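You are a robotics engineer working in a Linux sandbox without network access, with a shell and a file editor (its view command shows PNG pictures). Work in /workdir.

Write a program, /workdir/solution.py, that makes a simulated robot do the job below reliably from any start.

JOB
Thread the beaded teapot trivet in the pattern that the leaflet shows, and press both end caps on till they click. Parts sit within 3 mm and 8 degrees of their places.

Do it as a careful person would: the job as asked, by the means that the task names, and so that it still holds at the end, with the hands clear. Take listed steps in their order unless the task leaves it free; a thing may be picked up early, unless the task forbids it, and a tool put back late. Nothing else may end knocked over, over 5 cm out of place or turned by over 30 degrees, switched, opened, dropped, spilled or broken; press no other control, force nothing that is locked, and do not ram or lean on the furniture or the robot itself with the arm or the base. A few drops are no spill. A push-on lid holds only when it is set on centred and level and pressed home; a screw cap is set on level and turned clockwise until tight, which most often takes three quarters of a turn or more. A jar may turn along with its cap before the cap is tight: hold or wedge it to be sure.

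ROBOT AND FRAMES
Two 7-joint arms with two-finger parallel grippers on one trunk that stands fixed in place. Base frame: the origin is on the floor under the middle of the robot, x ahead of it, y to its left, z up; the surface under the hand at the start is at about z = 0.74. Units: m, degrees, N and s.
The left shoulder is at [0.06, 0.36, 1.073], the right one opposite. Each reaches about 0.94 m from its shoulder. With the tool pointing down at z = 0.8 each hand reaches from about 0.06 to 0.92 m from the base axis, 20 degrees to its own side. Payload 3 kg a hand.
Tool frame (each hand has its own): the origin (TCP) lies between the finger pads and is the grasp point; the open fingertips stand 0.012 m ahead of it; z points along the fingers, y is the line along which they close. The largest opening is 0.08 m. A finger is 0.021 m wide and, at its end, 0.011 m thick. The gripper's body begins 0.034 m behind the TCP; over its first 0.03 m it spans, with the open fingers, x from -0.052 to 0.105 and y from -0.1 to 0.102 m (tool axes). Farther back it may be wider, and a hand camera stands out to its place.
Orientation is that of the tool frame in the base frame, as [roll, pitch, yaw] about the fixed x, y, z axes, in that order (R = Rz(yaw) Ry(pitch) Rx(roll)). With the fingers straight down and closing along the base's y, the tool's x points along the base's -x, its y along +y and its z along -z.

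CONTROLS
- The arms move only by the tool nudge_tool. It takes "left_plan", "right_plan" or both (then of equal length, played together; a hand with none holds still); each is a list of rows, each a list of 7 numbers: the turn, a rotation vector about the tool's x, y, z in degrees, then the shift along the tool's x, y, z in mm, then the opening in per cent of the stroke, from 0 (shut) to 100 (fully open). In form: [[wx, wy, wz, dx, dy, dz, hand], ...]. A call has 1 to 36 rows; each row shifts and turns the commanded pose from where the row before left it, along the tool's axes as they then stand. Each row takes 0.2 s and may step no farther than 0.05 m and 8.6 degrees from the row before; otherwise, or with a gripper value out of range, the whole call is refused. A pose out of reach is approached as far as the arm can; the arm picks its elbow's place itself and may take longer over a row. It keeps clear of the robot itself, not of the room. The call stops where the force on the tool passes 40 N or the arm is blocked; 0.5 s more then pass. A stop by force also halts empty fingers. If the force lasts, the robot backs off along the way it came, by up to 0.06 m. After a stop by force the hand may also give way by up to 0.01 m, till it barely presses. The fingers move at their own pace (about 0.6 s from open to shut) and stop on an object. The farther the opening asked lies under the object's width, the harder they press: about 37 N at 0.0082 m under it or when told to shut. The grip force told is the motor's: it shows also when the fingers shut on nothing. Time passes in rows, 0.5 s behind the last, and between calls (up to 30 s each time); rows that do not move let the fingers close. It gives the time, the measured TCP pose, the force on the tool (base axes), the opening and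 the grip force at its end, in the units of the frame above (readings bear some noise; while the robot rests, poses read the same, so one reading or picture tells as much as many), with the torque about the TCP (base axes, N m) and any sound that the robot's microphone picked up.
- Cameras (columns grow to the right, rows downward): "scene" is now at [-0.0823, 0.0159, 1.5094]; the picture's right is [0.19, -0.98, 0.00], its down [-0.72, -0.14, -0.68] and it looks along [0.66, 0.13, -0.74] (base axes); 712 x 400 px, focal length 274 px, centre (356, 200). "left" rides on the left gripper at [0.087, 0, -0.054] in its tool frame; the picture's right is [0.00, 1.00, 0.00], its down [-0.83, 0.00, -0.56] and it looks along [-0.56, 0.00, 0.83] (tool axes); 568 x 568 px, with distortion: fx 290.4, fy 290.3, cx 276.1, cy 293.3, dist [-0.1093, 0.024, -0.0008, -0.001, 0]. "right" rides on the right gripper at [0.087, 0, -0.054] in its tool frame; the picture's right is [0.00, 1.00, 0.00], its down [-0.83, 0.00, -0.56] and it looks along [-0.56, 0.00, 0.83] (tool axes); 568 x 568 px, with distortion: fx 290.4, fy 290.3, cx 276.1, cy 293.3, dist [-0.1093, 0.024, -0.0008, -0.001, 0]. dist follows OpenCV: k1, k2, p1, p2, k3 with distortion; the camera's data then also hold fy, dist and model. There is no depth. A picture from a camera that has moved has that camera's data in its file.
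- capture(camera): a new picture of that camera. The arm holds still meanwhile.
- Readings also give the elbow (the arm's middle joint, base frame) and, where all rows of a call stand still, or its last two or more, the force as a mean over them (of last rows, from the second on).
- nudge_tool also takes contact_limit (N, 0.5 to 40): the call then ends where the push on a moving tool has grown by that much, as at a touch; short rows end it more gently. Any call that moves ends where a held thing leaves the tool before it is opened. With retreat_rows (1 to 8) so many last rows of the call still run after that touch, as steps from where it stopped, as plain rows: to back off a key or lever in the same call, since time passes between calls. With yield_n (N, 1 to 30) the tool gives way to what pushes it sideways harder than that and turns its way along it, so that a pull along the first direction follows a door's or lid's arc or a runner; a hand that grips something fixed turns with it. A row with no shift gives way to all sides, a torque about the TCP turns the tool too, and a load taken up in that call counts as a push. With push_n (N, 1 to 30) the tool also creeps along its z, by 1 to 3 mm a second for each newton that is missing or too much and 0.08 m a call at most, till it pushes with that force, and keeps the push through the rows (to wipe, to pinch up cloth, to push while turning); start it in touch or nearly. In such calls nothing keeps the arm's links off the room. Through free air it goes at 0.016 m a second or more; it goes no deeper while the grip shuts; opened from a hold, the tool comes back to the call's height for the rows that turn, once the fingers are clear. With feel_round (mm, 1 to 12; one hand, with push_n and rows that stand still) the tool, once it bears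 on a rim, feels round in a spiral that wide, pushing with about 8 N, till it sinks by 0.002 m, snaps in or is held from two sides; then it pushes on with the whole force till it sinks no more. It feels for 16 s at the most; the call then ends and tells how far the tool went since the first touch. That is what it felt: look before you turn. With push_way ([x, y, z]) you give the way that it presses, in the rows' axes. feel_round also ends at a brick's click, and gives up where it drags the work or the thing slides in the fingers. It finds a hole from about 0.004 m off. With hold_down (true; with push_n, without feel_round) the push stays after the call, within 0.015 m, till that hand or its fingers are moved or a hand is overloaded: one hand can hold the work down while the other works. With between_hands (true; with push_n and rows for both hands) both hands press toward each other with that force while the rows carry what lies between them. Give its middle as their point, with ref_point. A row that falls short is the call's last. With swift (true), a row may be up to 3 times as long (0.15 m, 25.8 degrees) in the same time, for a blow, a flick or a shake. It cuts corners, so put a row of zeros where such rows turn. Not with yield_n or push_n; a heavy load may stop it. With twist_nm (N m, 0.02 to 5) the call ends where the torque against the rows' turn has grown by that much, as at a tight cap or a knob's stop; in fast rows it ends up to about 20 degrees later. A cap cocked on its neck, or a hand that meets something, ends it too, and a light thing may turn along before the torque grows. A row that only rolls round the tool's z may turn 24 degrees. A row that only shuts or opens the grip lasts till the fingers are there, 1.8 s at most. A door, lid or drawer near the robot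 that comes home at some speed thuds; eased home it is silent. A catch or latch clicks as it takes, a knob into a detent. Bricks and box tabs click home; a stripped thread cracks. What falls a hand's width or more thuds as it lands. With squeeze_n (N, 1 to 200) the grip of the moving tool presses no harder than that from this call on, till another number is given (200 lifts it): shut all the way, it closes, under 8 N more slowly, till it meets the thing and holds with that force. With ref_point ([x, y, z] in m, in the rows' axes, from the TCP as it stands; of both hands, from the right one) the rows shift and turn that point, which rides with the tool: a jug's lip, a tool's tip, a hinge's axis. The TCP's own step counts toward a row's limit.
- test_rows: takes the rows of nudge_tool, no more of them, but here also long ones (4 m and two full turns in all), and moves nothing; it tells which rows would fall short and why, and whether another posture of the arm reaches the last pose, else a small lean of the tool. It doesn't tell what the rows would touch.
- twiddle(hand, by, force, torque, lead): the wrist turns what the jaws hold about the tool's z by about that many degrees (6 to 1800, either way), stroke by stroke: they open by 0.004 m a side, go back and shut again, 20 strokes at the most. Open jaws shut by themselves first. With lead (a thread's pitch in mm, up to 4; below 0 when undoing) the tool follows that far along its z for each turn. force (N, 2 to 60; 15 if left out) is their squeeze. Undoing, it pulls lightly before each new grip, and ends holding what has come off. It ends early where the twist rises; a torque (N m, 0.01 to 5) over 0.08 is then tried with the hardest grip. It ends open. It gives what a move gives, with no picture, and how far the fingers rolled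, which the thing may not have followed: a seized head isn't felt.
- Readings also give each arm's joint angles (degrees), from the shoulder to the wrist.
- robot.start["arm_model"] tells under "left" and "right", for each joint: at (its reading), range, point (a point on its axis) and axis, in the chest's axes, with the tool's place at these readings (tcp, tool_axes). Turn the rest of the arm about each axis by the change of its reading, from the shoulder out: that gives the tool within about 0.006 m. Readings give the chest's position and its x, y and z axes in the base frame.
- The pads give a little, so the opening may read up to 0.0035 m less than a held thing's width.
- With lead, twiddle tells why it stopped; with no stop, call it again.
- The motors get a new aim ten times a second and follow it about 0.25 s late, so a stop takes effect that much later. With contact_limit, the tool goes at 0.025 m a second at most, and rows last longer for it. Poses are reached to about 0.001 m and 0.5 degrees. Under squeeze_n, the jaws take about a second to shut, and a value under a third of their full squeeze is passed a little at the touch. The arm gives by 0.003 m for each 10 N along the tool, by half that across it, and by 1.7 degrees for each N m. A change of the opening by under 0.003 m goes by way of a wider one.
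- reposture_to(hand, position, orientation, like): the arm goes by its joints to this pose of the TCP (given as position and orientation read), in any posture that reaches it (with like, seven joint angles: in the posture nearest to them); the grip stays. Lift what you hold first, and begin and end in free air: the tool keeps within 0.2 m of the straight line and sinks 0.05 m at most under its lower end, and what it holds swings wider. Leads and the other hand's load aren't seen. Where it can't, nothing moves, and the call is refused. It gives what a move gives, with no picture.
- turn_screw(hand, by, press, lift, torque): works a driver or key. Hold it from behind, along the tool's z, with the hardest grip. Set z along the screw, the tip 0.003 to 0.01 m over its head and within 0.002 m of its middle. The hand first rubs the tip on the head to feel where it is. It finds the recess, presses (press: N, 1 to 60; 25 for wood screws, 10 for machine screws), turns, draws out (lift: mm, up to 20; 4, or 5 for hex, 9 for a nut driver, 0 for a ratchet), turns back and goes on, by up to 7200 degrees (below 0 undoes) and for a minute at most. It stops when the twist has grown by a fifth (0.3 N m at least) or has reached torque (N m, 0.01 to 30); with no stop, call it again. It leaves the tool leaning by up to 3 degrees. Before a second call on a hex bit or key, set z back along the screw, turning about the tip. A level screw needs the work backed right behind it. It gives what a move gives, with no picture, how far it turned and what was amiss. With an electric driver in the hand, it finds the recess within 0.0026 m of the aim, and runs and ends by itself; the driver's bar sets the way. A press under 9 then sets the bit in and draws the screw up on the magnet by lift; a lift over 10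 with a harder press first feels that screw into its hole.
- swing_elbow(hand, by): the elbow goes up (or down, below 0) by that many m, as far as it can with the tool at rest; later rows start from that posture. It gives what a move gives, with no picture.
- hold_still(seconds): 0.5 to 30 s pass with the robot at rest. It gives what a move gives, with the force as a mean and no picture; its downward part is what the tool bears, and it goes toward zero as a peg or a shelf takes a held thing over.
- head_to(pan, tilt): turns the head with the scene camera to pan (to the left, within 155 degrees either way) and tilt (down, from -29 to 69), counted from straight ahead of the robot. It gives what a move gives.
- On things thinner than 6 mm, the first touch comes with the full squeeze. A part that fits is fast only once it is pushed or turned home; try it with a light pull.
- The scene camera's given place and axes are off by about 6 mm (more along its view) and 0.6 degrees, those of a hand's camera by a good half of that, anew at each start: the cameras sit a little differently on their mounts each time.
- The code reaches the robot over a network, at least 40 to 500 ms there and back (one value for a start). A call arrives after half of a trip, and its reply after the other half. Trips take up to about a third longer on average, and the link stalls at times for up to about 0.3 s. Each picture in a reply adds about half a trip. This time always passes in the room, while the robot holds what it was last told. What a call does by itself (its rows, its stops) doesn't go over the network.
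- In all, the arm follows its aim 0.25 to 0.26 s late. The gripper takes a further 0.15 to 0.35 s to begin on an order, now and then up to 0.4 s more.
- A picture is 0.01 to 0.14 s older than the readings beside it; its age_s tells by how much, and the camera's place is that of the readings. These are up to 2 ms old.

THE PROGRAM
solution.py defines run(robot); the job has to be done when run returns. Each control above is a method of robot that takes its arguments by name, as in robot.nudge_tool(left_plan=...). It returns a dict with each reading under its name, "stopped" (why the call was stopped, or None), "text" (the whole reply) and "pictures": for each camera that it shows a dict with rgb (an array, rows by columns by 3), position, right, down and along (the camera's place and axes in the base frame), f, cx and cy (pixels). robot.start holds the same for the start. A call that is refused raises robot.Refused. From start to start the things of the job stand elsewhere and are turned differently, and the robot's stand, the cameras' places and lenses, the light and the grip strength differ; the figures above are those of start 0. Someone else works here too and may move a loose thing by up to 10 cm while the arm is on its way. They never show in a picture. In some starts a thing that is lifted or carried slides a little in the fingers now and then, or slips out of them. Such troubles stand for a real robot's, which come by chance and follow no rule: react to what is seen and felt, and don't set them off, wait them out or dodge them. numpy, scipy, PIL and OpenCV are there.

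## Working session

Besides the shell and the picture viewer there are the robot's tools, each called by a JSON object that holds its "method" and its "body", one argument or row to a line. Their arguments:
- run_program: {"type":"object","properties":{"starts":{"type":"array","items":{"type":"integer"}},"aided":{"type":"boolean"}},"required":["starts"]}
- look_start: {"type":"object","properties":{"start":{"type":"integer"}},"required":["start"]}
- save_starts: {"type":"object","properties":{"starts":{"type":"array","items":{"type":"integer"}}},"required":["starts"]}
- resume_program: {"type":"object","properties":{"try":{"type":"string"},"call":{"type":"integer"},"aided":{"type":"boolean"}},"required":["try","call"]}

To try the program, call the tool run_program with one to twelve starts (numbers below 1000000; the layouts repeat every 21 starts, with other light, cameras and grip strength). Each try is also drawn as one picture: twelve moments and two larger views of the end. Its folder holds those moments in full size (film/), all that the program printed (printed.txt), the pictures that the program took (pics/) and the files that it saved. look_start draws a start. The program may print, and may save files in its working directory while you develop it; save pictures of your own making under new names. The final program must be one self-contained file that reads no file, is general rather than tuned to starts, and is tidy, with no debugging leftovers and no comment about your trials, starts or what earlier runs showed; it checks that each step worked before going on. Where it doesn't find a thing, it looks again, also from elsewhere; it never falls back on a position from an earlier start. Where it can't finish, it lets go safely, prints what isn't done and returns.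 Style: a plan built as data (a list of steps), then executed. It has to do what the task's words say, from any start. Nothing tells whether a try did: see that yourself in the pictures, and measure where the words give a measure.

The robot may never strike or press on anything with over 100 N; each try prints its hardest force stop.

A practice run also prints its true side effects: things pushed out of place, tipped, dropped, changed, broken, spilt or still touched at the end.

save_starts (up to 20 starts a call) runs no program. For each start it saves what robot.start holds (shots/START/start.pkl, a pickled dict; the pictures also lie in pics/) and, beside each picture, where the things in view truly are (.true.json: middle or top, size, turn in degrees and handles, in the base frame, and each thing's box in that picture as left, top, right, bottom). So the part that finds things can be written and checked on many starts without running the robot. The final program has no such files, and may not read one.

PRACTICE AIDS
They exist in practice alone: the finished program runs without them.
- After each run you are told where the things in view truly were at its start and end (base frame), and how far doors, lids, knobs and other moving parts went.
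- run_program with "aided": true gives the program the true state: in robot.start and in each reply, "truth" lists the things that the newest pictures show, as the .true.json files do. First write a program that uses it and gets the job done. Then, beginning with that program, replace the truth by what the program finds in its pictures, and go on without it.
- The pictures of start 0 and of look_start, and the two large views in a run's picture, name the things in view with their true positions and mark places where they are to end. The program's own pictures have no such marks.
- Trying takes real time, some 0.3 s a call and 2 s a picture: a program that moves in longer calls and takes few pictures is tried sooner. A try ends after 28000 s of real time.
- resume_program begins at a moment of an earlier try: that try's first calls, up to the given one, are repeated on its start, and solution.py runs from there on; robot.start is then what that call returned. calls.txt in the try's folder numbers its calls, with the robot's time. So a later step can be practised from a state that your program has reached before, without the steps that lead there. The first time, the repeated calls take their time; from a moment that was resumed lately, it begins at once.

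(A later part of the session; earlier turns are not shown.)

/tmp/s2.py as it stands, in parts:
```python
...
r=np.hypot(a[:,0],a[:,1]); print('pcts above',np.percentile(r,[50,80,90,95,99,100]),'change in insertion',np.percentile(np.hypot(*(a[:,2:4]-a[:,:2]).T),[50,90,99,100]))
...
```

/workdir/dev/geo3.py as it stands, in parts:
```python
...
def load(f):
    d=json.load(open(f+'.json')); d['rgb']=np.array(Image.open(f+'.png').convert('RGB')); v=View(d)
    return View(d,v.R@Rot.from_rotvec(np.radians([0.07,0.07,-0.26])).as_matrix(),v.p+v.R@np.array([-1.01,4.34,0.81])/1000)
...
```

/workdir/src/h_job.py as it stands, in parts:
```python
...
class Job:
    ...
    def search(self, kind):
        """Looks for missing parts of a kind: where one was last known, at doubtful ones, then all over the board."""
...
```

{"method": "run_program", "body": {
  "starts": [50,67,68,69,71,72,73,74,75,76]
}}

```text
start 50: the program ran to its end; ended at 2098 s after 825 calls; force stops 0; side effects: none; picture: runs/037_start50/film.png
truly, at the start (base frame, m): large red bead middle [0.722, -0.068, 0.763], turned 3.0 degrees; large cream bead middle [0.652, -0.168, 0.763], turned 65.0 degrees; large cream bead middle [0.821, -0.154, 0.763], turned -126.0 degrees; large red bead middle [0.642, 0.145, 0.763], turned 165.0 degrees; large black bead middle [0.61, 0.028, 0.763], turned -98.0 degrees; large green bead middle [0.639, 0.218, 0.763], turned -67.0 degrees; large green bead middle [0.608, -0.048, 0.763], turned 134.0 degrees; large black bead middle [0.596, -0.117, 0.763], turned -116.0 degrees; large black bead middle [0.717, 0.422, 0.763], turned -35.0 degrees; large green bead middle [0.621, 0.444, 0.763], turned -98.0 degrees; large green bead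 middle [0.682, 0.304, 0.763], turned -91.0 degrees; large black bead middle [0.628, 0.308, 0.763], turned 0.0 degrees; large red bead middle [0.721, -0.228, 0.763], turned 36.0 degrees; large cream bead middle [0.742, 0.256, 0.763], turned 164.0 degrees; large cream bead middle [0.573, 0.29, 0.763], turned 47.0 degrees; large red bead middle [0.769, -0.167, 0.763], turned -81.0 degrees
truly, at the end (base frame, m): large red bead middle [0.705, 0.052, 0.779], turned 43.0 degrees; large cream bead middle [0.706, 0.087, 0.779], turned 19.0 degrees; large cream bead middle [0.705, 0.088, 0.854], turned -108.0 degrees; large red bead middle [0.706, 0.159, 0.779], turned 95.0 degrees; large black bead middle [0.706, 0.16, 0.801], turned -78.0 degrees; large green bead middle [0.706, 0.123, 0.801], turned -75.0 degrees; large green bead middle [0.705, 0.124, 0.833], turned 114.0 degrees; large black bead middle [0.706, 0.052, 0.833], turned 14.0 degrees; large black bead middle [0.704, 0.159, 0.833], turned -35.0 degrees; large green bead middle [0.705, 0.087, 0.833], turned -98.0 degrees; large green bead middle [0.705, 0.088, 0.801], turned -90.0 degrees; large black bead middle [0.705, 0.051, 0.801], turned 0.0 degrees; large red bead middle [0.705, 0.16, 0.854], turned 32.0 degrees; large cream bead middle [0.706, 0.124, 0.854], turned 86.0 degrees; large cream bead middle [0.705, 0.123, 0.779], turned 47.0 degrees; large red bead middle [0.706, 0.052, 0.854], turned 151.0 degrees
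T 0 the thick dark bar slipped out
T 1 the cream bead slipped out
T 12 the black bead has moved in the fingers
T 12 the black bead slipped out
T 16 the red bead slipped out
T 19 the end cap slipped out
The trivet is threaded and both end caps are on.
calls 825 pics 162 real s 3588 cpu 437

start 67: the program ran to its end; ended at 1377 s after 526 calls; force stops 0; side effects: none; picture: runs/037_start67/film.png
truly, at the start (base frame, m): large red bead middle [0.622, 0.029, 0.763], turned -13.0 degrees; large cream bead middle [0.831, 0.024, 0.763], turned 35.0 degrees; large cream bead middle [0.7, 0.027, 0.763], turned -107.0 degrees; large red bead middle [0.738, 0.434, 0.763], turned 51.0 degrees; large black bead middle [0.638, -0.139, 0.763], turned -85.0 degrees; large green bead middle [0.812, 0.424, 0.763], turned 149.0 degrees; large green bead middle [0.811, -0.102, 0.763], turned 85.0 degrees; large black bead middle [0.579, -0.163, 0.763], turned 31.0 degrees; large black bead middle [0.817, 0.277, 0.763], turned 87.0 degrees; large green bead middle [0.861, 0.268, 0.763], turned 135.0 degrees; large green bead middle [0.657, 0.509, 0.763], turned 155.0 degrees; large black bead middle [0.739, 0.208, 0.763], turned -107.0 degrees; large red bead middle [0.707, -0.172, 0.763], turned 103.0 degrees; large cream bead middle [0.78, 0.375, 0.763], turned -3.0 degrees; large cream bead middle [0.52, 0.487, 0.763], turned 133.0 degrees; large red bead middle [0.769, 0.121, 0.763], turned -64.0 degrees
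truly, at the end (base frame, m): large red bead middle [0.656, 0.21, 0.779], turned -16.0 degrees; large cream bead middle [0.655, 0.138, 0.854], turned 30.0 degrees; large cream bead middle [0.656, 0.174, 0.779], turned -104.0 degrees; large red bead middle [0.656, 0.21, 0.854], turned 51.0 degrees; large black bead middle [0.655, 0.209, 0.833], turned -110.0 degrees; large green bead middle [0.654, 0.137, 0.801], turned 150.0 degrees; large green bead middle [0.655, 0.138, 0.833], turned 105.0 degrees; large black bead middle [0.655, 0.101, 0.833], turned 31.0 degrees; large black bead middle [0.655, 0.102, 0.801], turned 88.0 degrees; large green bead middle [0.655, 0.174, 0.801], turned 170.0 degrees; large green bead middle [0.655, 0.174, 0.833], turned 154.0 degrees; large black bead middle [0.656, 0.209, 0.801], turned -78.0 degrees; large red bead middle [0.656, 0.101, 0.854], turned 105.0 degrees; large cream bead middle [0.655, 0.138, 0.779], turned 37.0 degrees; large cream bead middle [0.656, 0.174, 0.854], turned 136.0 degrees; large red bead middle [0.655, 0.102, 0.779], turned -65.0 degrees
T 0 the fingers did not close on the cream bead
The trivet is threaded and both end caps are on.
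calls 526 pics 110 real s 2261 cpu 257

start 68: the program ran to its end; ended at 1573 s after 597 calls; force stops 0; side effects: none; picture: runs/037_start68/film.png
truly, at the start (base frame, m): large red bead middle [0.814, -0.015, 0.763], turned -112.0 degrees; large cream bead middle [0.722, 0.051, 0.763], turned -137.0 degrees; large cream bead middle [0.753, -0.113, 0.763], turned -161.0 degrees; large red bead middle [0.736, 0.468, 0.763], turned 94.0 degrees; large black bead middle [0.508, -0.02, 0.763], turned -75.0 degrees; large green bead middle [0.608, 0.529, 0.763], turned 92.0 degrees; large green bead middle [0.671, -0.174, 0.763], turned -99.0 degrees; large black bead middle [0.67, -0.125, 0.763], turned -142.0 degrees; large black bead middle [0.526, 0.17, 0.763], turned 31.0 degrees; large green bead middle [0.823, 0.267, 0.763], turned -91.0 degrees; large green bead middle [0.519, 0.512, 0.763], turned -165.0 degrees; large black bead middle [0.535, 0.317, 0.763], turned -111.0 degrees; large red bead middle [0.602, -0.18, 0.763], turned -76.0 degrees; large cream bead middle [0.817, 0.322, 0.763], turned -33.0 degrees; large cream bead middle [0.612, 0.141, 0.763], turned -134.0 degrees; large red bead middle [0.627, -0.103, 0.763], turned -93.0 degrees
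truly, at the end (base frame, m): large red bead middle [0.656, 0.208, 0.779], turned -106.0 degrees; large cream bead middle [0.655, 0.173, 0.779], turned -147.0 degrees; large cream bead middle [0.655, 0.138, 0.854], turned -164.0 degrees; large red bead middle [0.654, 0.209, 0.854], turned 96.0 degrees; large black bead middle [0.656, 0.101, 0.833], turned -86.0 degrees; large green bead middle [0.654, 0.136, 0.801], turned 96.0 degrees; large green bead middle [0.655, 0.137, 0.833], turned -100.0 degrees; large black bead middle [0.655, 0.209, 0.833], turned -143.0 degrees; large black bead middle [0.655, 0.209, 0.801], turned 31.0 degrees; large green bead middle [0.655, 0.173, 0.801], turned -90.0 degrees; large green bead middle [0.655, 0.173, 0.833], turned -165.0 degrees; large black bead middle [0.655, 0.101, 0.801], turned -78.0 degrees; large red bead middle [0.654, 0.1, 0.854], turned -80.0 degrees; large cream bead middle [0.655, 0.174, 0.854], turned -33.0 degrees; large cream bead middle [0.655, 0.137, 0.779], turned 155.0 degrees; large red bead middle [0.654, 0.101, 0.779], turned -103.0 degrees
T 0 the fingers did not close on the cream bead
T 7 the black bead slipped out
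T 8 the thin pale bar slipped out
The trivet is threaded and both end caps are on.
calls 597 pics 127 real s 2675 cpu 309

start 69: the program ran to its end; ended at 1608 s after 585 calls; force stops 0; side effects: none; picture: runs/037_start69/film.png
truly, at the start (base frame, m): large red bead middle [0.909, 0.18, 0.752], turned 41.0 degrees; large cream bead middle [0.588, -0.219, 0.763], turned 115.0 degrees; large cream bead middle [0.742, -0.13, 0.763], turned -2.0 degrees; large red bead middle [0.612, 0.443, 0.763], turned 20.0 degrees; large black bead middle [0.731, 0.179, 0.763], turned -7.0 degrees; large green bead middle [0.669, 0.482, 0.763], turned -38.0 degrees; large green bead middle [0.827, 0.004, 0.763], turned 160.0 degrees; large black bead middle [0.514, 0.1, 0.763], turned -52.0 degrees; large black bead middle [0.726, 0.432, 0.763], turned -3.0 degrees; large green bead middle [0.519, 0.324, 0.763], turned 86.0 degrees; large green bead middle [0.748, 0.283, 0.763], turned -39.0 degrees; large black bead middle [0.574, 0.347, 0.763], turned 47.0 degrees; large red bead middle [0.521, -0.024, 0.763], turned -27.0 degrees; large cream bead middle [0.523, 0.396, 0.763], turned -27.0 degrees; large cream bead middle [0.747, 0.353, 0.763], turned -52.0 degrees; large red bead middle [0.747, 0.029, 0.763], turned -91.0 degrees
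truly, at the end (base frame, m): large red bead middle [0.655, 0.101, 0.779], turned 35.0 degrees; large cream bead middle [0.656, 0.173, 0.854], turned 114.0 degrees; large cream bead middle [0.654, 0.136, 0.854], turned -2.0 degrees; large red bead middle [0.655, 0.101, 0.854], turned -10.0 degrees; large black bead middle [0.655, 0.101, 0.801], turned 73.0 degrees; large green bead middle [0.655, 0.136, 0.833], turned -38.0 degrees; large green bead middle [0.655, 0.173, 0.801], turned -169.0 degrees; large black bead middle [0.655, 0.209, 0.801], turned -52.0 degrees; large black bead middle [0.655, 0.101, 0.833], turned -3.0 degrees; large green bead middle [0.655, 0.136, 0.801], turned 87.0 degrees; large green bead middle [0.655, 0.173, 0.833], turned -31.0 degrees; large black bead middle [0.655, 0.208, 0.833], turned 48.0 degrees; large red bead middle [0.654, 0.208, 0.854], turned -21.0 degrees; large cream bead middle [0.655, 0.172, 0.779], turned -27.0 degrees; large cream bead middle [0.656, 0.136, 0.779], turned 12.0 degrees; large red bead middle [0.655, 0.209, 0.779], turned -91.0 degrees
The trivet is threaded and both end caps are on.
calls 585 pics 124 real s 2702 cpu 319

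start 71: the program ran to its end; ended at 1351 s after 536 calls; force stops 0; side effects: none; picture: runs/037_start71/film.png
truly, at the start (base frame, m): large red bead middle [0.722, -0.068, 0.763], turned 3.0 degrees; large cream bead middle [0.652, -0.168, 0.763], turned 65.0 degrees; large cream bead middle [0.821, -0.154, 0.763], turned -126.0 degrees; large red bead middle [0.642, 0.145, 0.763], turned 165.0 degrees; large black bead middle [0.61, 0.028, 0.763], turned -98.0 degrees; large green bead middle [0.639, 0.218, 0.763], turned -67.0 degrees; large green bead middle [0.608, -0.048, 0.763], turned 134.0 degrees; large black bead middle [0.596, -0.117, 0.763], turned -116.0 degrees; large black bead middle [0.717, 0.422, 0.763], turned -35.0 degrees; large green bead middle [0.621, 0.444, 0.763], turned -98.0 degrees; large green bead middle [0.682, 0.304, 0.763], turned -91.0 degrees; large black bead middle [0.628, 0.308, 0.763], turned 0.0 degrees; large red bead middle [0.721, -0.228, 0.763], turned 36.0 degrees; large cream bead middle [0.742, 0.256, 0.763], turned 164.0 degrees; large cream bead middle [0.573, 0.29, 0.763], turned 47.0 degrees; large red bead middle [0.769, -0.167, 0.763], turned -81.0 degrees
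truly, at the end (base frame, m): large red bead middle [0.706, 0.052, 0.779], turned 43.0 degrees; large cream bead middle [0.705, 0.123, 0.854], turned 25.0 degrees; large cream bead middle [0.705, 0.088, 0.854], turned -156.0 degrees; large red bead middle [0.706, 0.159, 0.779], turned 170.0 degrees; large black bead middle [0.705, 0.159, 0.801], turned -77.0 degrees; large green bead middle [0.706, 0.123, 0.801], turned -77.0 degrees; large green bead middle [0.705, 0.123, 0.833], turned 126.0 degrees; large black bead middle [0.706, 0.052, 0.833], turned 173.0 degrees; large black bead middle [0.705, 0.159, 0.833], turned -42.0 degrees; large green bead middle [0.705, 0.087, 0.833], turned -98.0 degrees; large green bead middle [0.706, 0.088, 0.801], turned -90.0 degrees; large black bead middle [0.706, 0.051, 0.801], turned 0.0 degrees; large red bead middle [0.704, 0.159, 0.854], turned 16.0 degrees; large cream bead middle [0.705, 0.123, 0.779], turned 154.0 degrees; large cream bead middle [0.705, 0.088, 0.779], turned 47.0 degrees; large red bead middle [0.706, 0.052, 0.854], turned -101.0 degrees
T 0 the fingers did not close on the red bead
The trivet is threaded and both end caps are on.
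calls 536 pics 113 real s 2319 cpu 262

start 72: the program ran to its end; ended at 1308 s after 500 calls; force stops 0; side effects: none; picture: runs/037_start72/film.png
truly, at the start (base frame, m): large red bead middle [0.598, -0.161, 0.763], turned 66.0 degrees; large cream bead middle [0.494, -0.217, 0.763], turned 116.0 degrees; large cream bead middle [0.634, 0.007, 0.763], turned -17.0 degrees; large red bead middle [0.552, 0.199, 0.763], turned 5.0 degrees; large black bead middle [0.494, 0.13, 0.763], turned 147.0 degrees; large green bead middle [0.627, 0.446, 0.763], turned -101.0 degrees; large green bead middle [0.624, 0.05, 0.763], turned 84.0 degrees; large black bead middle [0.542, 0.069, 0.763], turned -13.0 degrees; large black bead middle [0.589, 0.308, 0.763], turned 12.0 degrees; large green bead middle [0.461, 0.391, 0.763], turned 25.0 degrees; large green bead middle [0.585, 0.521, 0.763], turned -42.0 degrees; large black bead middle [0.612, 0.262, 0.763], turned -45.0 degrees; large red bead middle [0.805, -0.013, 0.763], turned -22.0 degrees; large cream bead middle [0.519, 0.485, 0.763], turned 116.0 degrees; large cream bead middle [0.562, 0.363, 0.763], turned 6.0 degrees; large red bead middle [0.696, -0.026, 0.763], turned -49.0 degrees
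truly, at the end (base frame, m): large red bead middle [0.605, 0.101, 0.854], turned 68.0 degrees; large cream bead middle [0.605, 0.137, 0.854], turned 120.0 degrees; large cream bead middle [0.605, 0.172, 0.779], turned -18.0 degrees; large red bead middle [0.605, 0.208, 0.779], turned 23.0 degrees; large black bead middle [0.606, 0.208, 0.833], turned 87.0 degrees; large green bead middle [0.606, 0.172, 0.833], turned -101.0 degrees; large green bead middle [0.605, 0.173, 0.801], turned 83.0 degrees; large black bead middle [0.605, 0.1, 0.801], turned 76.0 degrees; large black bead middle [0.605, 0.208, 0.801], turned -18.0 degrees; large green bead middle [0.604, 0.137, 0.801], turned 25.0 degrees; large green bead middle [0.605, 0.137, 0.833], turned -43.0 degrees; large black bead middle [0.605, 0.1, 0.833], turned -45.0 degrees; large red bead middle [0.605, 0.208, 0.854], turned -34.0 degrees; large cream bead middle [0.605, 0.173, 0.854], turned 115.0 degrees; large cream bead middle [0.605, 0.136, 0.779], turned 2.0 degrees; large red bead middle [0.606, 0.1, 0.779], turned -48.0 degrees
T 2 the fingers did not close on the cream bead
The trivet is threaded and both end caps are on.
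calls 500 pics 107 real s 2180 cpu 262

start 73: the program ran to its end; ended at 1598 s after 591 calls; force stops 0; side effects: none; picture: runs/037_start73/film.png
truly, at the start (base frame, m): large red bead middle [0.673, 0.04, 0.763], turned -94.0 degrees; large cream bead middle [0.796, -0.004, 0.763], turned 4.0 degrees; large cream bead middle [0.561, 0.146, 0.763], turned 7.0 degrees; large red bead middle [0.779, 0.221, 0.763], turned -110.0 degrees; large black bead middle [0.483, -0.001, 0.763], turned 31.0 degrees; large green bead middle [0.831, 0.295, 0.752], turned 77.0 degrees; large green bead middle [0.685, -0.02, 0.763], turned 85.0 degrees; large black bead middle [0.57, -0.273, 0.763], turned 160.0 degrees; large black bead middle [0.734, 0.219, 0.763], turned 96.0 degrees; large green bead middle [0.532, 0.481, 0.763], turned 135.0 degrees; large green bead middle [0.465, 0.355, 0.763], turned 113.0 degrees; large black bead middle [0.473, 0.432, 0.763], turned -89.0 degrees; large red bead middle [0.543, -0.219, 0.763], turned 121.0 degrees; large cream bead middle [0.711, 0.284, 0.763], turned -20.0 degrees; large cream bead middle [0.765, 0.179, 0.763], turned -171.0 degrees; large red bead middle [0.461, -0.105, 0.763], turned 148.0 degrees
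truly, at the end (base frame, m): large red bead middle [0.606, 0.16, 0.779], turned -4.0 degrees; large cream bead middle [0.606, 0.123, 0.854], turned 14.0 degrees; large cream bead middle [0.605, 0.123, 0.779], turned 11.0 degrees; large red bead middle [0.605, 0.052, 0.854], turned -74.0 degrees; large black bead middle [0.606, 0.16, 0.801], turned 30.0 degrees; large green bead middle [0.605, 0.087, 0.833], turned 4.0 degrees; large green bead middle [0.606, 0.123, 0.801], turned 85.0 degrees; large black bead middle [0.606, 0.051, 0.833], turned 159.0 degrees; large black bead middle [0.606, 0.052, 0.801], turned 136.0 degrees; large green bead middle [0.604, 0.124, 0.833], turned 135.0 degrees; large green bead middle [0.606, 0.088, 0.801], turned 111.0 degrees; large black bead middle [0.605, 0.159, 0.833], turned -90.0 degrees; large red bead middle [0.605, 0.159, 0.854], turned 121.0 degrees; large cream bead middle [0.605, 0.088, 0.854], turned -16.0 degrees; large cream bead middle [0.605, 0.088, 0.779], turned -170.0 degrees; large red bead middle [0.605, 0.052, 0.779], turned 149.0 degrees
The trivet is threaded and both end caps are on.
calls 591 pics 123 real s 2923 cpu 444

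start 74: the program ran to its end; ended at 1560 s after 535 calls; force stops 0; side effects: none; picture: runs/037_start74/film.png
truly, at the start (base frame, m): large red bead middle [0.721, -0.064, 0.763], turned -151.0 degrees; large cream bead middle [0.521, -0.185, 0.763], turned -155.0 degrees; large cream bead middle [0.794, -0.013, 0.763], turned 119.0 degrees; large red bead middle [0.639, 0.285, 0.763], turned -21.0 degrees; large black bead middle [0.643, -0.068, 0.763], turned -15.0 degrees; large green bead middle [0.721, 0.201, 0.763], turned 114.0 degrees; large green bead middle [0.73, -0.02, 0.763], turned 170.0 degrees; large black bead middle [0.774, -0.169, 0.763], turned 53.0 degrees; large black bead middle [0.818, 0.226, 0.763], turned -92.0 degrees; large green bead middle [0.588, 0.418, 0.763], turned -96.0 degrees; large green bead middle [0.734, 0.287, 0.763], turned 38.0 degrees; large black bead middle [0.796, 0.299, 0.763], turned 22.0 degrees; large red bead middle [0.569, -0.29, 0.763], turned 180.0 degrees; large cream bead middle [0.877, 0.204, 0.752], turned 22.0 degrees; large cream bead middle [0.826, 0.132, 0.763], turned 169.0 degrees; large red bead middle [0.649, -0.276, 0.763], turned 139.0 degrees
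truly, at the end (base frame, m): large red bead middle [0.655, 0.109, 0.779], turned -151.0 degrees; large cream bead middle [0.655, 0.037, 0.779], turned -154.0 degrees; large cream bead middle [0.655, 0.073, 0.854], turned 105.0 degrees; large red bead middle [0.655, 0.002, 0.779], turned 27.0 degrees; large black bead middle [0.655, 0.109, 0.801], turned -26.0 degrees; large green bead middle [0.656, 0.073, 0.801], turned 103.0 degrees; large green bead middle [0.654, 0.037, 0.801], turned -110.0 degrees; large black bead middle [0.655, 0.002, 0.833], turned 51.0 degrees; large black bead middle [0.655, 0.001, 0.801], turned -92.0 degrees; large green bead middle [0.656, 0.037, 0.833], turned -96.0 degrees; large green bead middle [0.655, 0.074, 0.833], turned 37.0 degrees; large black bead middle [0.655, 0.109, 0.833], turned 22.0 degrees; large red bead middle [0.654, 0.001, 0.854], turned -179.0 degrees; large cream bead middle [0.655, 0.038, 0.854], turned 108.0 degrees; large cream bead middle [0.655, 0.072, 0.779], turned 165.0 degrees; large red bead middle [0.654, 0.109, 0.854], turned 137.0 degrees
T 15 the cream bead slipped out
The trivet is threaded and both end caps are on.
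calls 535 pics 113 real s 2503 cpu 288

start 75: the program ran to its end; ended at 1511 s after 574 calls; force stops 0; side effects: none; picture: runs/037_start75/film.png
truly, at the start (base frame, m): large red bead middle [0.541, -0.228, 0.763], turned 1.0 degrees; large cream bead middle [0.697, -0.025, 0.763], turned 65.0 degrees; large cream bead middle [0.602, -0.126, 0.763], turned -109.0 degrees; large red bead middle [0.648, 0.478, 0.763], turned 129.0 degrees; large black bead middle [0.594, -0.244, 0.763], turned 130.0 degrees; large green bead middle [0.75, 0.365, 0.763], turned 30.0 degrees; large green bead middle [0.621, -0.006, 0.763], turned -139.0 degrees; large black bead middle [0.677, -0.097, 0.763], turned 106.0 degrees; large black bead middle [0.878, 0.226, 0.752], turned 95.0 degrees; large green bead middle [0.538, 0.363, 0.763], turned 151.0 degrees; large green bead middle [0.679, 0.419, 0.763], turned 129.0 degrees; large black bead middle [0.611, 0.266, 0.763], turned -180.0 degrees; large red bead middle [0.549, -0.153, 0.763], turned 128.0 degrees; large cream bead middle [0.661, 0.346, 0.763], turned 32.0 degrees; large cream bead middle [0.526, 0.429, 0.763], turned 3.0 degrees; large red bead middle [0.699, 0.053, 0.763], turned 33.0 degrees
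truly, at the end (base frame, m): large red bead middle [0.654, 0.159, 0.854], turned 1.0 degrees; large cream bead middle [0.655, 0.122, 0.779], turned 65.0 degrees; large cream bead middle [0.654, 0.123, 0.854], turned -60.0 degrees; large red bead middle [0.655, 0.051, 0.854], turned 130.0 degrees; large black bead middle [0.655, 0.051, 0.833], turned 100.0 degrees; large green bead middle [0.656, 0.087, 0.801], turned 30.0 degrees; large green bead middle [0.655, 0.123, 0.801], turned -165.0 degrees; large black bead middle [0.655, 0.052, 0.801], turned 106.0 degrees; large black bead middle [0.655, 0.159, 0.801], turned 96.0 degrees; large green bead middle [0.655, 0.123, 0.833], turned 150.0 degrees; large green bead middle [0.655, 0.087, 0.833], turned 129.0 degrees; large black bead middle [0.656, 0.159, 0.833], turned 101.0 degrees; large red bead middle [0.655, 0.052, 0.779], turned 133.0 degrees; large cream bead middle [0.655, 0.088, 0.779], turned 30.0 degrees; large cream bead middle [0.655, 0.088, 0.854], turned 3.0 degrees; large red bead middle [0.655, 0.158, 0.779], turned 35.0 degrees
The trivet is threaded and both end caps are on.
calls 574 pics 120 real s 2625 cpu 321

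start 76: the program ran to its end; ended at 1724 s after 618 calls; force stops 0; side effects: none; picture: runs/037_start76/film.png
truly, at the start (base frame, m): large red bead middle [0.595, -0.156, 0.763], turned -18.0 degrees; large cream bead middle [0.591, 0.123, 0.763], turned -155.0 degrees; large cream bead middle [0.844, 0.037, 0.763], turned 150.0 degrees; large red bead middle [0.648, 0.512, 0.763], turned 141.0 degrees; large black bead middle [0.653, -0.163, 0.763], turned -21.0 degrees; large green bead middle [0.613, 0.442, 0.763], turned -122.0 degrees; large green bead middle [0.529, -0.017, 0.763], turned -10.0 degrees; large black bead middle [0.712, 0.116, 0.763], turned 164.0 degrees; large black bead middle [0.524, 0.346, 0.763], turned 140.0 degrees; large green bead middle [0.571, 0.258, 0.763], turned -104.0 degrees; large green bead middle [0.616, 0.312, 0.763], turned 28.0 degrees; large black bead middle [0.694, 0.315, 0.763], turned 127.0 degrees; large red bead middle [0.546, 0.032, 0.763], turned 107.0 degrees; large cream bead middle [0.539, 0.576, 0.763], turned -2.0 degrees; large cream bead middle [0.863, 0.2, 0.763], turned 4.0 degrees; large red bead middle [0.794, 0.015, 0.763], turned -67.0 degrees
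truly, at the end (base frame, m): large red bead middle [0.655, 0.259, 0.854], turned -18.0 degrees; large cream bead middle [0.655, 0.187, 0.854], turned 103.0 degrees; large cream bead middle [0.656, 0.188, 0.779], turned 142.0 degrees; large red bead middle [0.655, 0.152, 0.779], turned 142.0 degrees; large black bead middle [0.655, 0.259, 0.833], turned -21.0 degrees; large green bead middle [0.654, 0.223, 0.833], turned -140.0 degrees; large green bead middle [0.655, 0.188, 0.833], turned -40.0 degrees; large black bead middle [0.655, 0.259, 0.801], turned -126.0 degrees; large black bead middle [0.655, 0.152, 0.833], turned -22.0 degrees; large green bead middle [0.654, 0.187, 0.801], turned -150.0 degrees; large green bead middle [0.655, 0.224, 0.801], turned 43.0 degrees; large black bead middle [0.655, 0.151, 0.801], turned 74.0 degrees; large red bead middle [0.656, 0.152, 0.854], turned 45.0 degrees; large cream bead middle [0.655, 0.223, 0.854], turned -6.0 degrees; large cream bead middle [0.655, 0.223, 0.779], turned -14.0 degrees; large red bead middle [0.654, 0.259, 0.779], turned -73.0 degrees
T 0 the thin pale bar slipped out
T 3 the red bead slipped out
T 7 the black bead slipped out
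T 9 the black bead slipped out
The trivet is threaded and both end caps are on.
calls 618 pics 130 real s 3080 cpu 349
```

```bash
cd /workdir; cat > dev/ends.py <<'E'
import sys,glob,os,re,cv2,numpy as np
ims=[]
for run in sorted(glob.glob(sys.argv[1])):
    f=sorted(glob.glob(run+'/pics/*.png'),key=lambda f:int(os.path.basename(f).split('_')[0]))[-1]
    im=cv2.imread(f); im=cv2.rotate(im,cv2.ROTATE_180)[150:568,40:528]
    im=np.ascontiguousarray(im); cv2.putText(im,run.split('_')[1],(5,22),0,0.7,(0,0,255),2); ims.append(im)
while len(ims)%4: ims.append(np.zeros_like(ims[0]))
cv2.imwrite('/tmp/a.png',np.vstack([np.hstack(ims[i:i+4]) for i in range(0,len(ims),4)]))
E
python3 dev/ends.py 'runs/037*'; for r in runs/037*; do echo $r $(grep -E " push 22" $r/notes.txt | awk '{print $4,$10}'); done; head -5 runs/037_start76/calls.txt | cut -c1-250; grep -c "" runs/037_start76/calls.txt; grep -iE "snap|click|thud" runs/037_start76/calls.txt | head -5 | cut -c1-250
grep -h "line up" runs/037*/notes.txt | python3 -c "
import sys,re,numpy as np
a=np.array([[float(x) for x in re.search(r'up \[(.*)\]',l).group(1).split()] for l in sys.stdin]); r=np.hypot(a[:,0],a[:,1]); print(len(a),(r>1.3).sum(),r.max())"; python3 /tmp/s2.py 'runs/037*' | head -6
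```

```text
runs/037_start50 snap 0.9128] snap 0.9126]
runs/037_start67 snap 0.9126] None 0.9139]
runs/037_start68 snap 0.9126] snap 0.9126]
runs/037_start69 None 0.9137] snap 0.9127]
runs/037_start71 snap 0.9124] snap 0.9126]
runs/037_start72 snap 0.9125] snap 0.9126]
runs/037_start73 snap 0.9124] snap 0.9124]
runs/037_start74 snap 0.9128] snap 0.9125]
runs/037_start75 snap 0.9125] None 0.9138]
runs/037_start76 snap 0.9127] snap 0.9124]
1 2.2 s nudge_tool
2 4.9 s nudge_tool
3 5.2 s capture
4 9.1 s nudge_tool
5 9.4 s capture
618
310 70 3.8499822025562667
180 mean [ 0.0484  0.0412 -0.0294  0.0478  0.0719 -0.2653 -1.0857] std [0.5908 0.5728 0.7117 0.7    0.4481 0.9325 0.6245]
pcts above [0.7603 1.0394 1.2453 1.347  1.5415 1.7307] change in insertion [0.6708 1.2046 1.7006 1.8111]
('037_start74', 6) [-1.7  0.3 -1.1  0.4  0.4 -0.8 -1.4]
('037_start71', 19) [ 1.   1.2  0.2  0.9 -0.  -1.2 -1.1]
('037_start69', 15) [-1.2 -0.9 -0.9 -1.3  0.3 -0.8 -0.8]
('037_start76', 0) [ 0.9 -1.1  0.1 -1.3  0.5 -1.2 -0.9]
```

View /tmp/a.png

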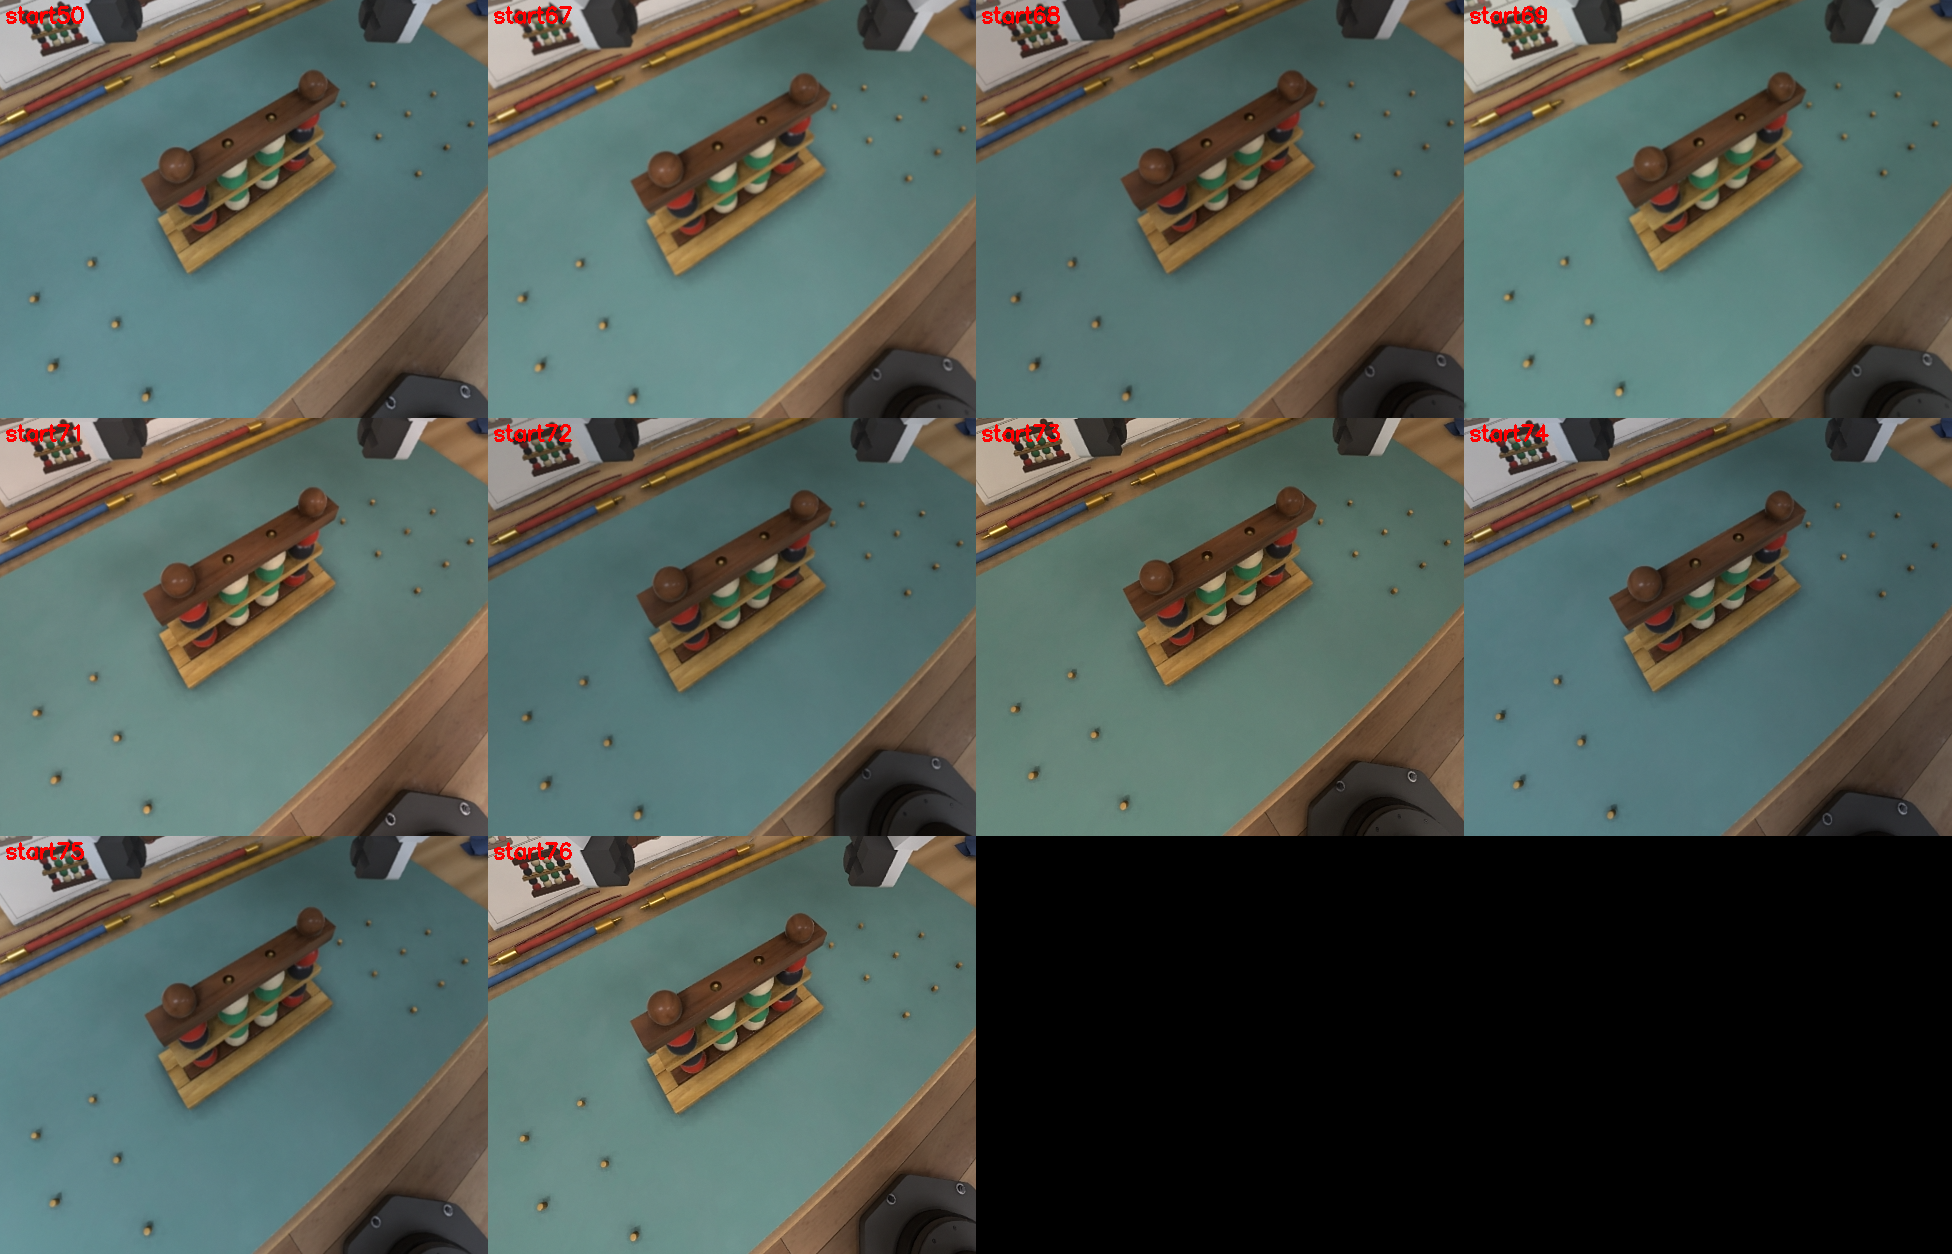

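```bash
cd /workdir; cat > /tmp/w.py <<'E'
import pickle,sys,glob
for run in sum((sorted(glob.glob(g)) for g in sys.argv[1:]),[]):
    d=pickle.load(open(run+'/log.pkl','rb')); L=d['log']
    print(run)
    for i,e in enumerate(L):
        h=e['out'].get('heard')
        if h:
            hand='left' if 'left_plan' in e['kw'] else 'right'
            print('   ',e['n'],h,{k:v for k,v in e['kw'].items() if 'plan' not in k},e['out'].get(hand+'_position'),e['out'].get(hand+'_contact_force'),e['out'].get(hand+'_finger_gap'))
E
python3 /tmp/w.py runs/037_start67 runs/037_start69 runs/037_start75 runs/037_start72; tail -12 runs/037_start67/notes.txt | cut -c1-170; grep -hE " push 22 None" runs/03[1-4]*/notes.txt | wc -l;  grep -hE " push 22 snap" runs/03[1-4]*/notes.txt | wc -l
```

```text
runs/037_start67
    169 thud {'squeeze_n': 200} [0.6547, 0.0981, 0.876] [-0.1, 0.1, -0.3] 0.0344
    481 snap {'push_n': 22} [0.6575, 0.2069, 0.9126] [-1.1, 0.8, 19.8] 0.0
    521 snap {'contact_limit': 2} [0.656, 0.0987, 0.9143] [-1.0, 0.4, 0.8] 0.0
runs/037_start69
    239 thud {'squeeze_n': 200} [0.6545, 0.2105, 0.8746] [1.2, -0.5, 0.1] 0.0339
    539 snap {'contact_limit': 2} [0.655, 0.2097, 0.9143] [-0.9, -1.6, 1.0] 0.0002
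    581 snap {'push_n': 22} [0.6572, 0.1015, 0.9127] [-0.9, 2.4, 23.1] 0.0
runs/037_start75
    188 thud {'squeeze_n': 200} [0.6551, 0.1227, 0.8694] [0.1, 0.8, -0.3] 0.0345
    203 thud {'squeeze_n': 200} [0.654, 0.0866, 0.8702] [0.1, 0.3, -0.2] 0.034
    217 thud {'squeeze_n': 200} [0.6547, 0.0511, 0.8764] [0.4, 0.0, -0.1] 0.0341
    512 snap {'push_n': 22} [0.6584, 0.1595, 0.9125] [-0.9, 2.7, 21.1] 0.0
    569 snap {'contact_limit': 2} [0.6551, 0.0513, 0.9142] [0.0, -0.3, 1.0] 0.0
runs/037_start72
    151 thud {'squeeze_n': 200} [0.6051, 0.1362, 0.868] [0.4, -0.3, 0.0] 0.0345
    165 thud {'squeeze_n': 200} [0.6057, 0.0997, 0.875] [0.0, 0.1, 0.7] 0.0343
    418 snap {'push_n': 22} [0.6075, 0.209, 0.9125] [-0.3, 0.4, 22.4] 0.0001
    496 snap {'push_n': 22} [0.6068, 0.1014, 0.9126] [-1.3, 4.4, 21.1] 0.0
[505] pick end cap [0.6804 0.4292 0.7603] left [  0.6804   0.4292   0.7658 -90.       0.       0.    ] 0.0337 0.0 0.06 err [-1.7938  2.8326 -2.3943]
[508] gap 0.0199
[508] path 27 0.96 [[682, 426, 777], [686, 412, 783], [697, 369, 793], [708, 325, 783], [708, 283, 843], [708, 241, 883], [708, 199, 893], [708, 156, 873], [708, 114, 897
[510] held end cap [1.0841 0.     5.8545] miss 0.24 [ 0.9222  0.9333  0.7586 84.2416  4.1122]
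[511] line up [-0.1792  0.1712  0.6069]
[512] thread 19 11.2 None [0.0, -1.2, 0.2]
[516] seat 19 [ 2.5202 -2.8423 -1.6494] 1.7 0.85 0.6212128408750406
[519] line up [ 0.9568 -1.1015 -0.264 ]
[520] line up [-0.3432 -0.3015 -0.164 ]
[521] touch [ 0.8568 -0.5015 -0.464 ] [-1.0, 0.4, 0.8]
[522] push 22 None [-0.6, 0.3, 22.4] [0.6574, 0.0986, 0.9139] None
[525] seat 19 [ 1.9596 -1.9223 -0.6091] 1.63 0.85 0.6006822304090315
12
28
```

```bash
cd /workdir; for r in 67 68 71 72; do echo == $r; grep -B3 -A6 "did not close" runs/037_start$r/notes.txt | grep -v " path " | cut -c1-170; done
```

```text
== 67
[37] axis cream bead [-0.1443  0.064   0.9875] 0.51 1
[37] pick cream bead [0.8306 0.0242 0.7637] left [  0.8297   0.0249   0.7682 -36.2598 -17.3697  -0.0813] 0.038400000000000004 0.35 0.06 err [-2.1398  0.3634 -2.9276]
[40] gap 0.0002
[41] TROUBLE the fingers did not close on the cream bead [  0.8318   0.0246   0.7711 -36.2598 -17.3697  -0.0813]
[42] search cream bead
[56] elbow left [45.8, 59.9, -25.9, 54.8, -7.8, 59.3, 77.3]
[62] axis green bead [-0.1326  0.0609  0.9893] 0.65 1
[62] pick green bead [0.8607 0.2683 0.7632] left [ 0.8603  0.2683  0.7676 -7.0261 -7.9158  0.9681] 0.038400000000000004 0.0 0.06 err [-0.3916 -0.6512 -0.754 ]
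[65] gap 0.0242
[65] spot [  0.7744   0.3154   0.769  -30.      -8.       0.    ] 0.24
== 68
[51] axis cream bead [-0.113   0.0152  0.9935] 0.57 1
[51] pick cream bead [0.6115 0.1416 0.7637] right [  0.6072   0.1415   0.7678   0.9604 -15.1522  -0.2141] 0.038400000000000004 0.0 0.09 err [1.5227 0.0401 0.3762]
[54] gap 0.0
[55] TROUBLE the fingers did not close on the cream bead [  0.6057   0.1415   0.7674   0.9604 -15.1522  -0.2141]
[56] search cream bead
[74] centred right [17.3, 53.0, 0.3, 58.8, 4.8, 62.6, -41.8] [ 0.0514  1.0227 -0.1   ]
[76] axis end cap [0. 0. 1.] 0.0 1
[79] elbow right [38.0, 47.6, -20.2, 75.5, -17.1, 47.0, 76.2]
[84] elbow right [5.4, 42.2, 12.3, 84.6, 23.8, 34.8, -64.4]
[92] axis end cap [0. 0. 1.] 0.0 3
== 71
[36] axis red bead [-0.1285  0.0293  0.9913] 1.07 1
[36] pick red bead [0.6412 0.1444 0.7638] left [0.6412 0.1444 0.7668 0.     0.     0.    ] 0.038400000000000004 0.0 0.09 err [ 0.4872 -0.6054 -1.0258]
[39] gap 0.0
[40] TROUBLE the fingers did not close on the red bead [0.6407 0.145  0.7678 0.     0.     0.    ]
[41] search red bead
[43] elbow left [13.5, 19.6, 7.3, 113.4, -3.4, 47.2, -177.1]
[52] elbow left [67.7, 20.3, -45.8, 128.9, -25.1, 16.7, 69.3]
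[56] elbow left [54.7, 17.2, -33.1, 127.7, -36.5, 19.3, 77.3]
[59] centred right [17.6, 55.1, 3.5, 60.6, -5.6, 43.1, -174.2] [ 0.1137  0.3895 -0.3   ]
[61] axis end cap [0.7577 0.0204 0.6523] 1.39 1
== 72
[123] axis cream bead [-0.0311  0.08    0.9963] 0.98 1
[123] pick cream bead [0.5622 0.3633 0.7632] left [   0.5622    0.3633    0.7662 -110.        0.        0.    ] 0.038400000000000004 0.0 0.06 err [ 0.7128 -0.551   0.7888
[126] gap 0.0002
[127] TROUBLE the fingers did not close on the cream bead [   0.5615    0.3639    0.7654 -110.        0.        0.    ]
[128] search cream bead
[143] axis cream bead [-0.06    0.0778  0.9952] 0.78 1
[143] pick cream bead [0.4897 0.3514 0.7631] left [  0.4897   0.3514   0.7661 -90.       0.       0.    ] 0.038400000000000004 0.0 0.06 err [-0.233  -0.5983  1.8304]
[146] gap 0.0245
[148] held cream bead [0.7201 0.     2.9592] miss 0.14 [0.9558 0.9333 0.8316 7.3886 0.5   ]
```

```bash
cd /workdir; awk 'length>120 && !/note\(/ {print FILENAME":"FNR": "$0}' src/*.py
```

```text
src/c_round.py:156:     inner, outer = (view.sample(view.tints[..., 2], mouths[:, None] + circle(ways, 12) * radius * k) for k in (0.6, 1.55))
src/c_round.py:158:     return facing * view.sees(mouths) * 0.2 / np.linalg.norm(centre - view.place), np.sort(outer - inner, axis=1)[:, :8].mean(1)
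src/c_round.py:163:     weights, contrasts = np.swapaxes([hole_showing(kind, centre, view, sign * WAYS) for view in views for sign in (-1, 1)], 0, 1)
src/d_frame.py:48:         fit = np.linalg.lstsq(np.vstack([slopes * weight[:, None], hold]), np.r_[found * weight, 0, 0, 0], rcond=None)[0]
src/d_frame.py:91:                 score = hit.sum() + wood.mean() - 0.6 if max(BAR_KINDS, key=lambda sort: woods[sort].mean()) is kind else 0
src/d_frame.py:136:             middle, radius, support = fit_circle(view, weight @ near / weight.sum(), axes[:, 2], HOLE_RADIUS, 0.0015, 0.0002)
src/e_arm.py:86:         return (span < self.max_span - spare) & (span > 0.27) & (bend > least_bend) & (np.abs(joints[..., 6] + 45) < 152)
src/e_arm.py:153:         """Turns back an upper arm that has gone right round: high up, where it stands upright and the hand stays put."""
src/e_arm.py:166:                 self.reply = self.robot.reposture_to(hand=self.name, position=self.pose[:3].tolist(), orientation=orientation.tolist(),
src/f_world.py:25:         return np.array([BAR_LENGTH if self.kind.shape == "bar" else self.kind.width, self.kind.width, self.kind.height])
src/f_world.py:37:         return np.abs(self.axes[2, 1:]) @ (self.kind.height, self.kind.width) if self.kind.shape == "bar" else self.kind.width
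src/f_world.py:250:         rods = [spheres(line(rod_point(self.frame, rod, BASE_Z), rod_point(self.frame, rod, tip - 0.002), 0.005), 0.0055)
src/g_grip.py:41:     floor = np.where(on_board(world.board, points, -0.001), BOARD_Z, TABLE_Z) + np.where(corners[:, 2] > 0, 0.0012, 0.004)
src/g_grip.py:103:         return np.maximum((0.004, 0.012, 0.012, 0) - rooms, 0) @ (500, 120, 60, 0) + 3000 * lack + IMPOSSIBLE * (lack > 0)
src/g_grip.py:120:         while best.hover < 0.15 and room_for_arm(self.arm, best.above[None], boxes, self.obstacles, self.swivels)[0] < 0.007:
src/g_grip.py:147:     yaw, pitch, roll, offset, lift = np.array(list(product(yaws, pitches, rolls, offsets, (*LIFTS, 0.007) if any(rolls) else LIFTS))).T
src/g_grip.py:163:         return poses, (200 * np.hypot(choices[:, 3], choices[:, 4] - depth) + 500 * brink + awkwardness(site.world, site.arm, poses)
src/g_grip.py:211:         grips = [site.best(*(bar_grips if part.kind.shape == "bar" else round_grips)(site, part, leaning)) for site in sites]
src/g_grip.py:229:     return min(world.without(part).parts, key=lambda other: room_for_boxes(grip.pose[None], boxes, other.spheres(0))[0], default=None)
src/g_grip.py:236:         turn = np.degrees(np.arcsin(np.cross(before.axes[:, 0], part.axes[:, 0])[2] * np.sign(before.axes[:, 0] @ part.axes[:, 0])))
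src/g_grip.py:247:     tips = np.column_stack([-0.0085 * np.sign(axes[:, 2, 0].round(3)), fingers * (STROKE / 2 + 0.006), np.full(len(poses), FINGERTIP)])
src/g_grip.py:295:             cost = 20 * np.linalg.norm(shoulder - moved.centre) + 10 * (length + abs(offset)) + (grip.cost if grip else 8)
src/g_grip.py:313:     goal = world.board[1] - BOARD_HALF[1] + 0.035 if is_bar else np.clip(arm.shoulder[1], *(world.board[1] + (-0.38, 0.38)))
src/g_grip.py:360:     tilts = tilts_after(Part(held.kind, held.centre, held.axes[:, [0, 2, 1]]) if on_side else held, np.eye(3)) + 0.05 * np.abs(LEANS[:, 1])
src/g_grip.py:381:         handy = np.any([other.reaches(np.column_stack([lying, np.tile([other.side * THREAD_YAW, 0, 0], (len(lying), 1))]), 0.025)
src/g_grip.py:386:             costs += 15 * np.maximum(np.min([np.linalg.norm(lying - other.shoulder, axis=1) for other in arms], axis=0) - 0.72, 0)
src/g_grip.py:398:             keep = (np.linalg.norm(poses[:, :3] - spot.pose[:3], axis=1) > 0.025) | (np.abs(poses[:, 3] - spot.pose[3]) > 100)
src/g_grip.py:411:     for y, share, (first, second) in product(lanes, (0.0, 0.35, 0.7, 1.0), ((goal, goal), (start, goal), (start, start))):
src/g_grip.py:415:         options += [[start, clear, entry, pose, goal] for pose in islice(filter(lambda pose: arm.reaches(pose, 0.002), exits), 1)]
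src/g_grip.py:460:     path = min((raised(world, arm, track, boxes, obstacles, np.arange(lowest, 1.0, 0.01)) for track in tracks), key=risk)
src/h_job.py:53:         poses = [arm.viewpoint(np.array([*(self.world.board + (x, arm.side * y)), BOARD_Z]), arm.side * yaw, pitch, distance, 0.95)
src/h_job.py:120:             choices = np.array(list(product(arm.side * YAWS[::2], (0, -15, 15, -30, 30), (0.15, 0.19, 0.24), (0.4, 0.6))))
src/h_job.py:127:                       & (rays[:, 2] < -0.55) & ~crosses_box(point, point - rays * 0.25, world.trivet_box() + [[-0.01], [0.01]]))
src/h_job.py:195:                 centre, axes, holes = fit_bar(held.kind, centre, axes, holes, np.array([0.002, 0.0005, 0.001, 2.0, 1.0]))
src/h_job.py:208:                       and abs(sighting.distance / distance - 0.96) < 0.08 and blob_score(view, held.kind, sighting.point) > 0.1)
src/h_job.py:220:         return sighting.support > 0.6 and sighting.miss(part.centre) < 0.003 and blob_score(view, part.kind, part.centre) > 0.2
src/h_job.py:283:         widths = (part.kind.width, part.kind.height) if part.kind.shape == "bar" and part.tilt > 30 else (part.kind.width,)
src/h_job.py:371:         near = [other for other in others if np.linalg.norm(other.spheres(0)[:, None, :2] - lane[:, :2], axis=-1).min() < 0.075]
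src/h_job.py:401:         """Takes one step toward having a part upright where it is easy to take; with a neighbour, if that is in the way."""
src/h_job.py:457:             grips = [(grip, part) for part in parts if (grip := direct_grip(world, self.arms, part, world.obstacles(part)))]
src/h_job.py:490:         arm.move(arm.aim(thread_pose(self.world, arm, step, held.centre, height)), 0.003, contact_limit=6 if rod is None else 4)
```

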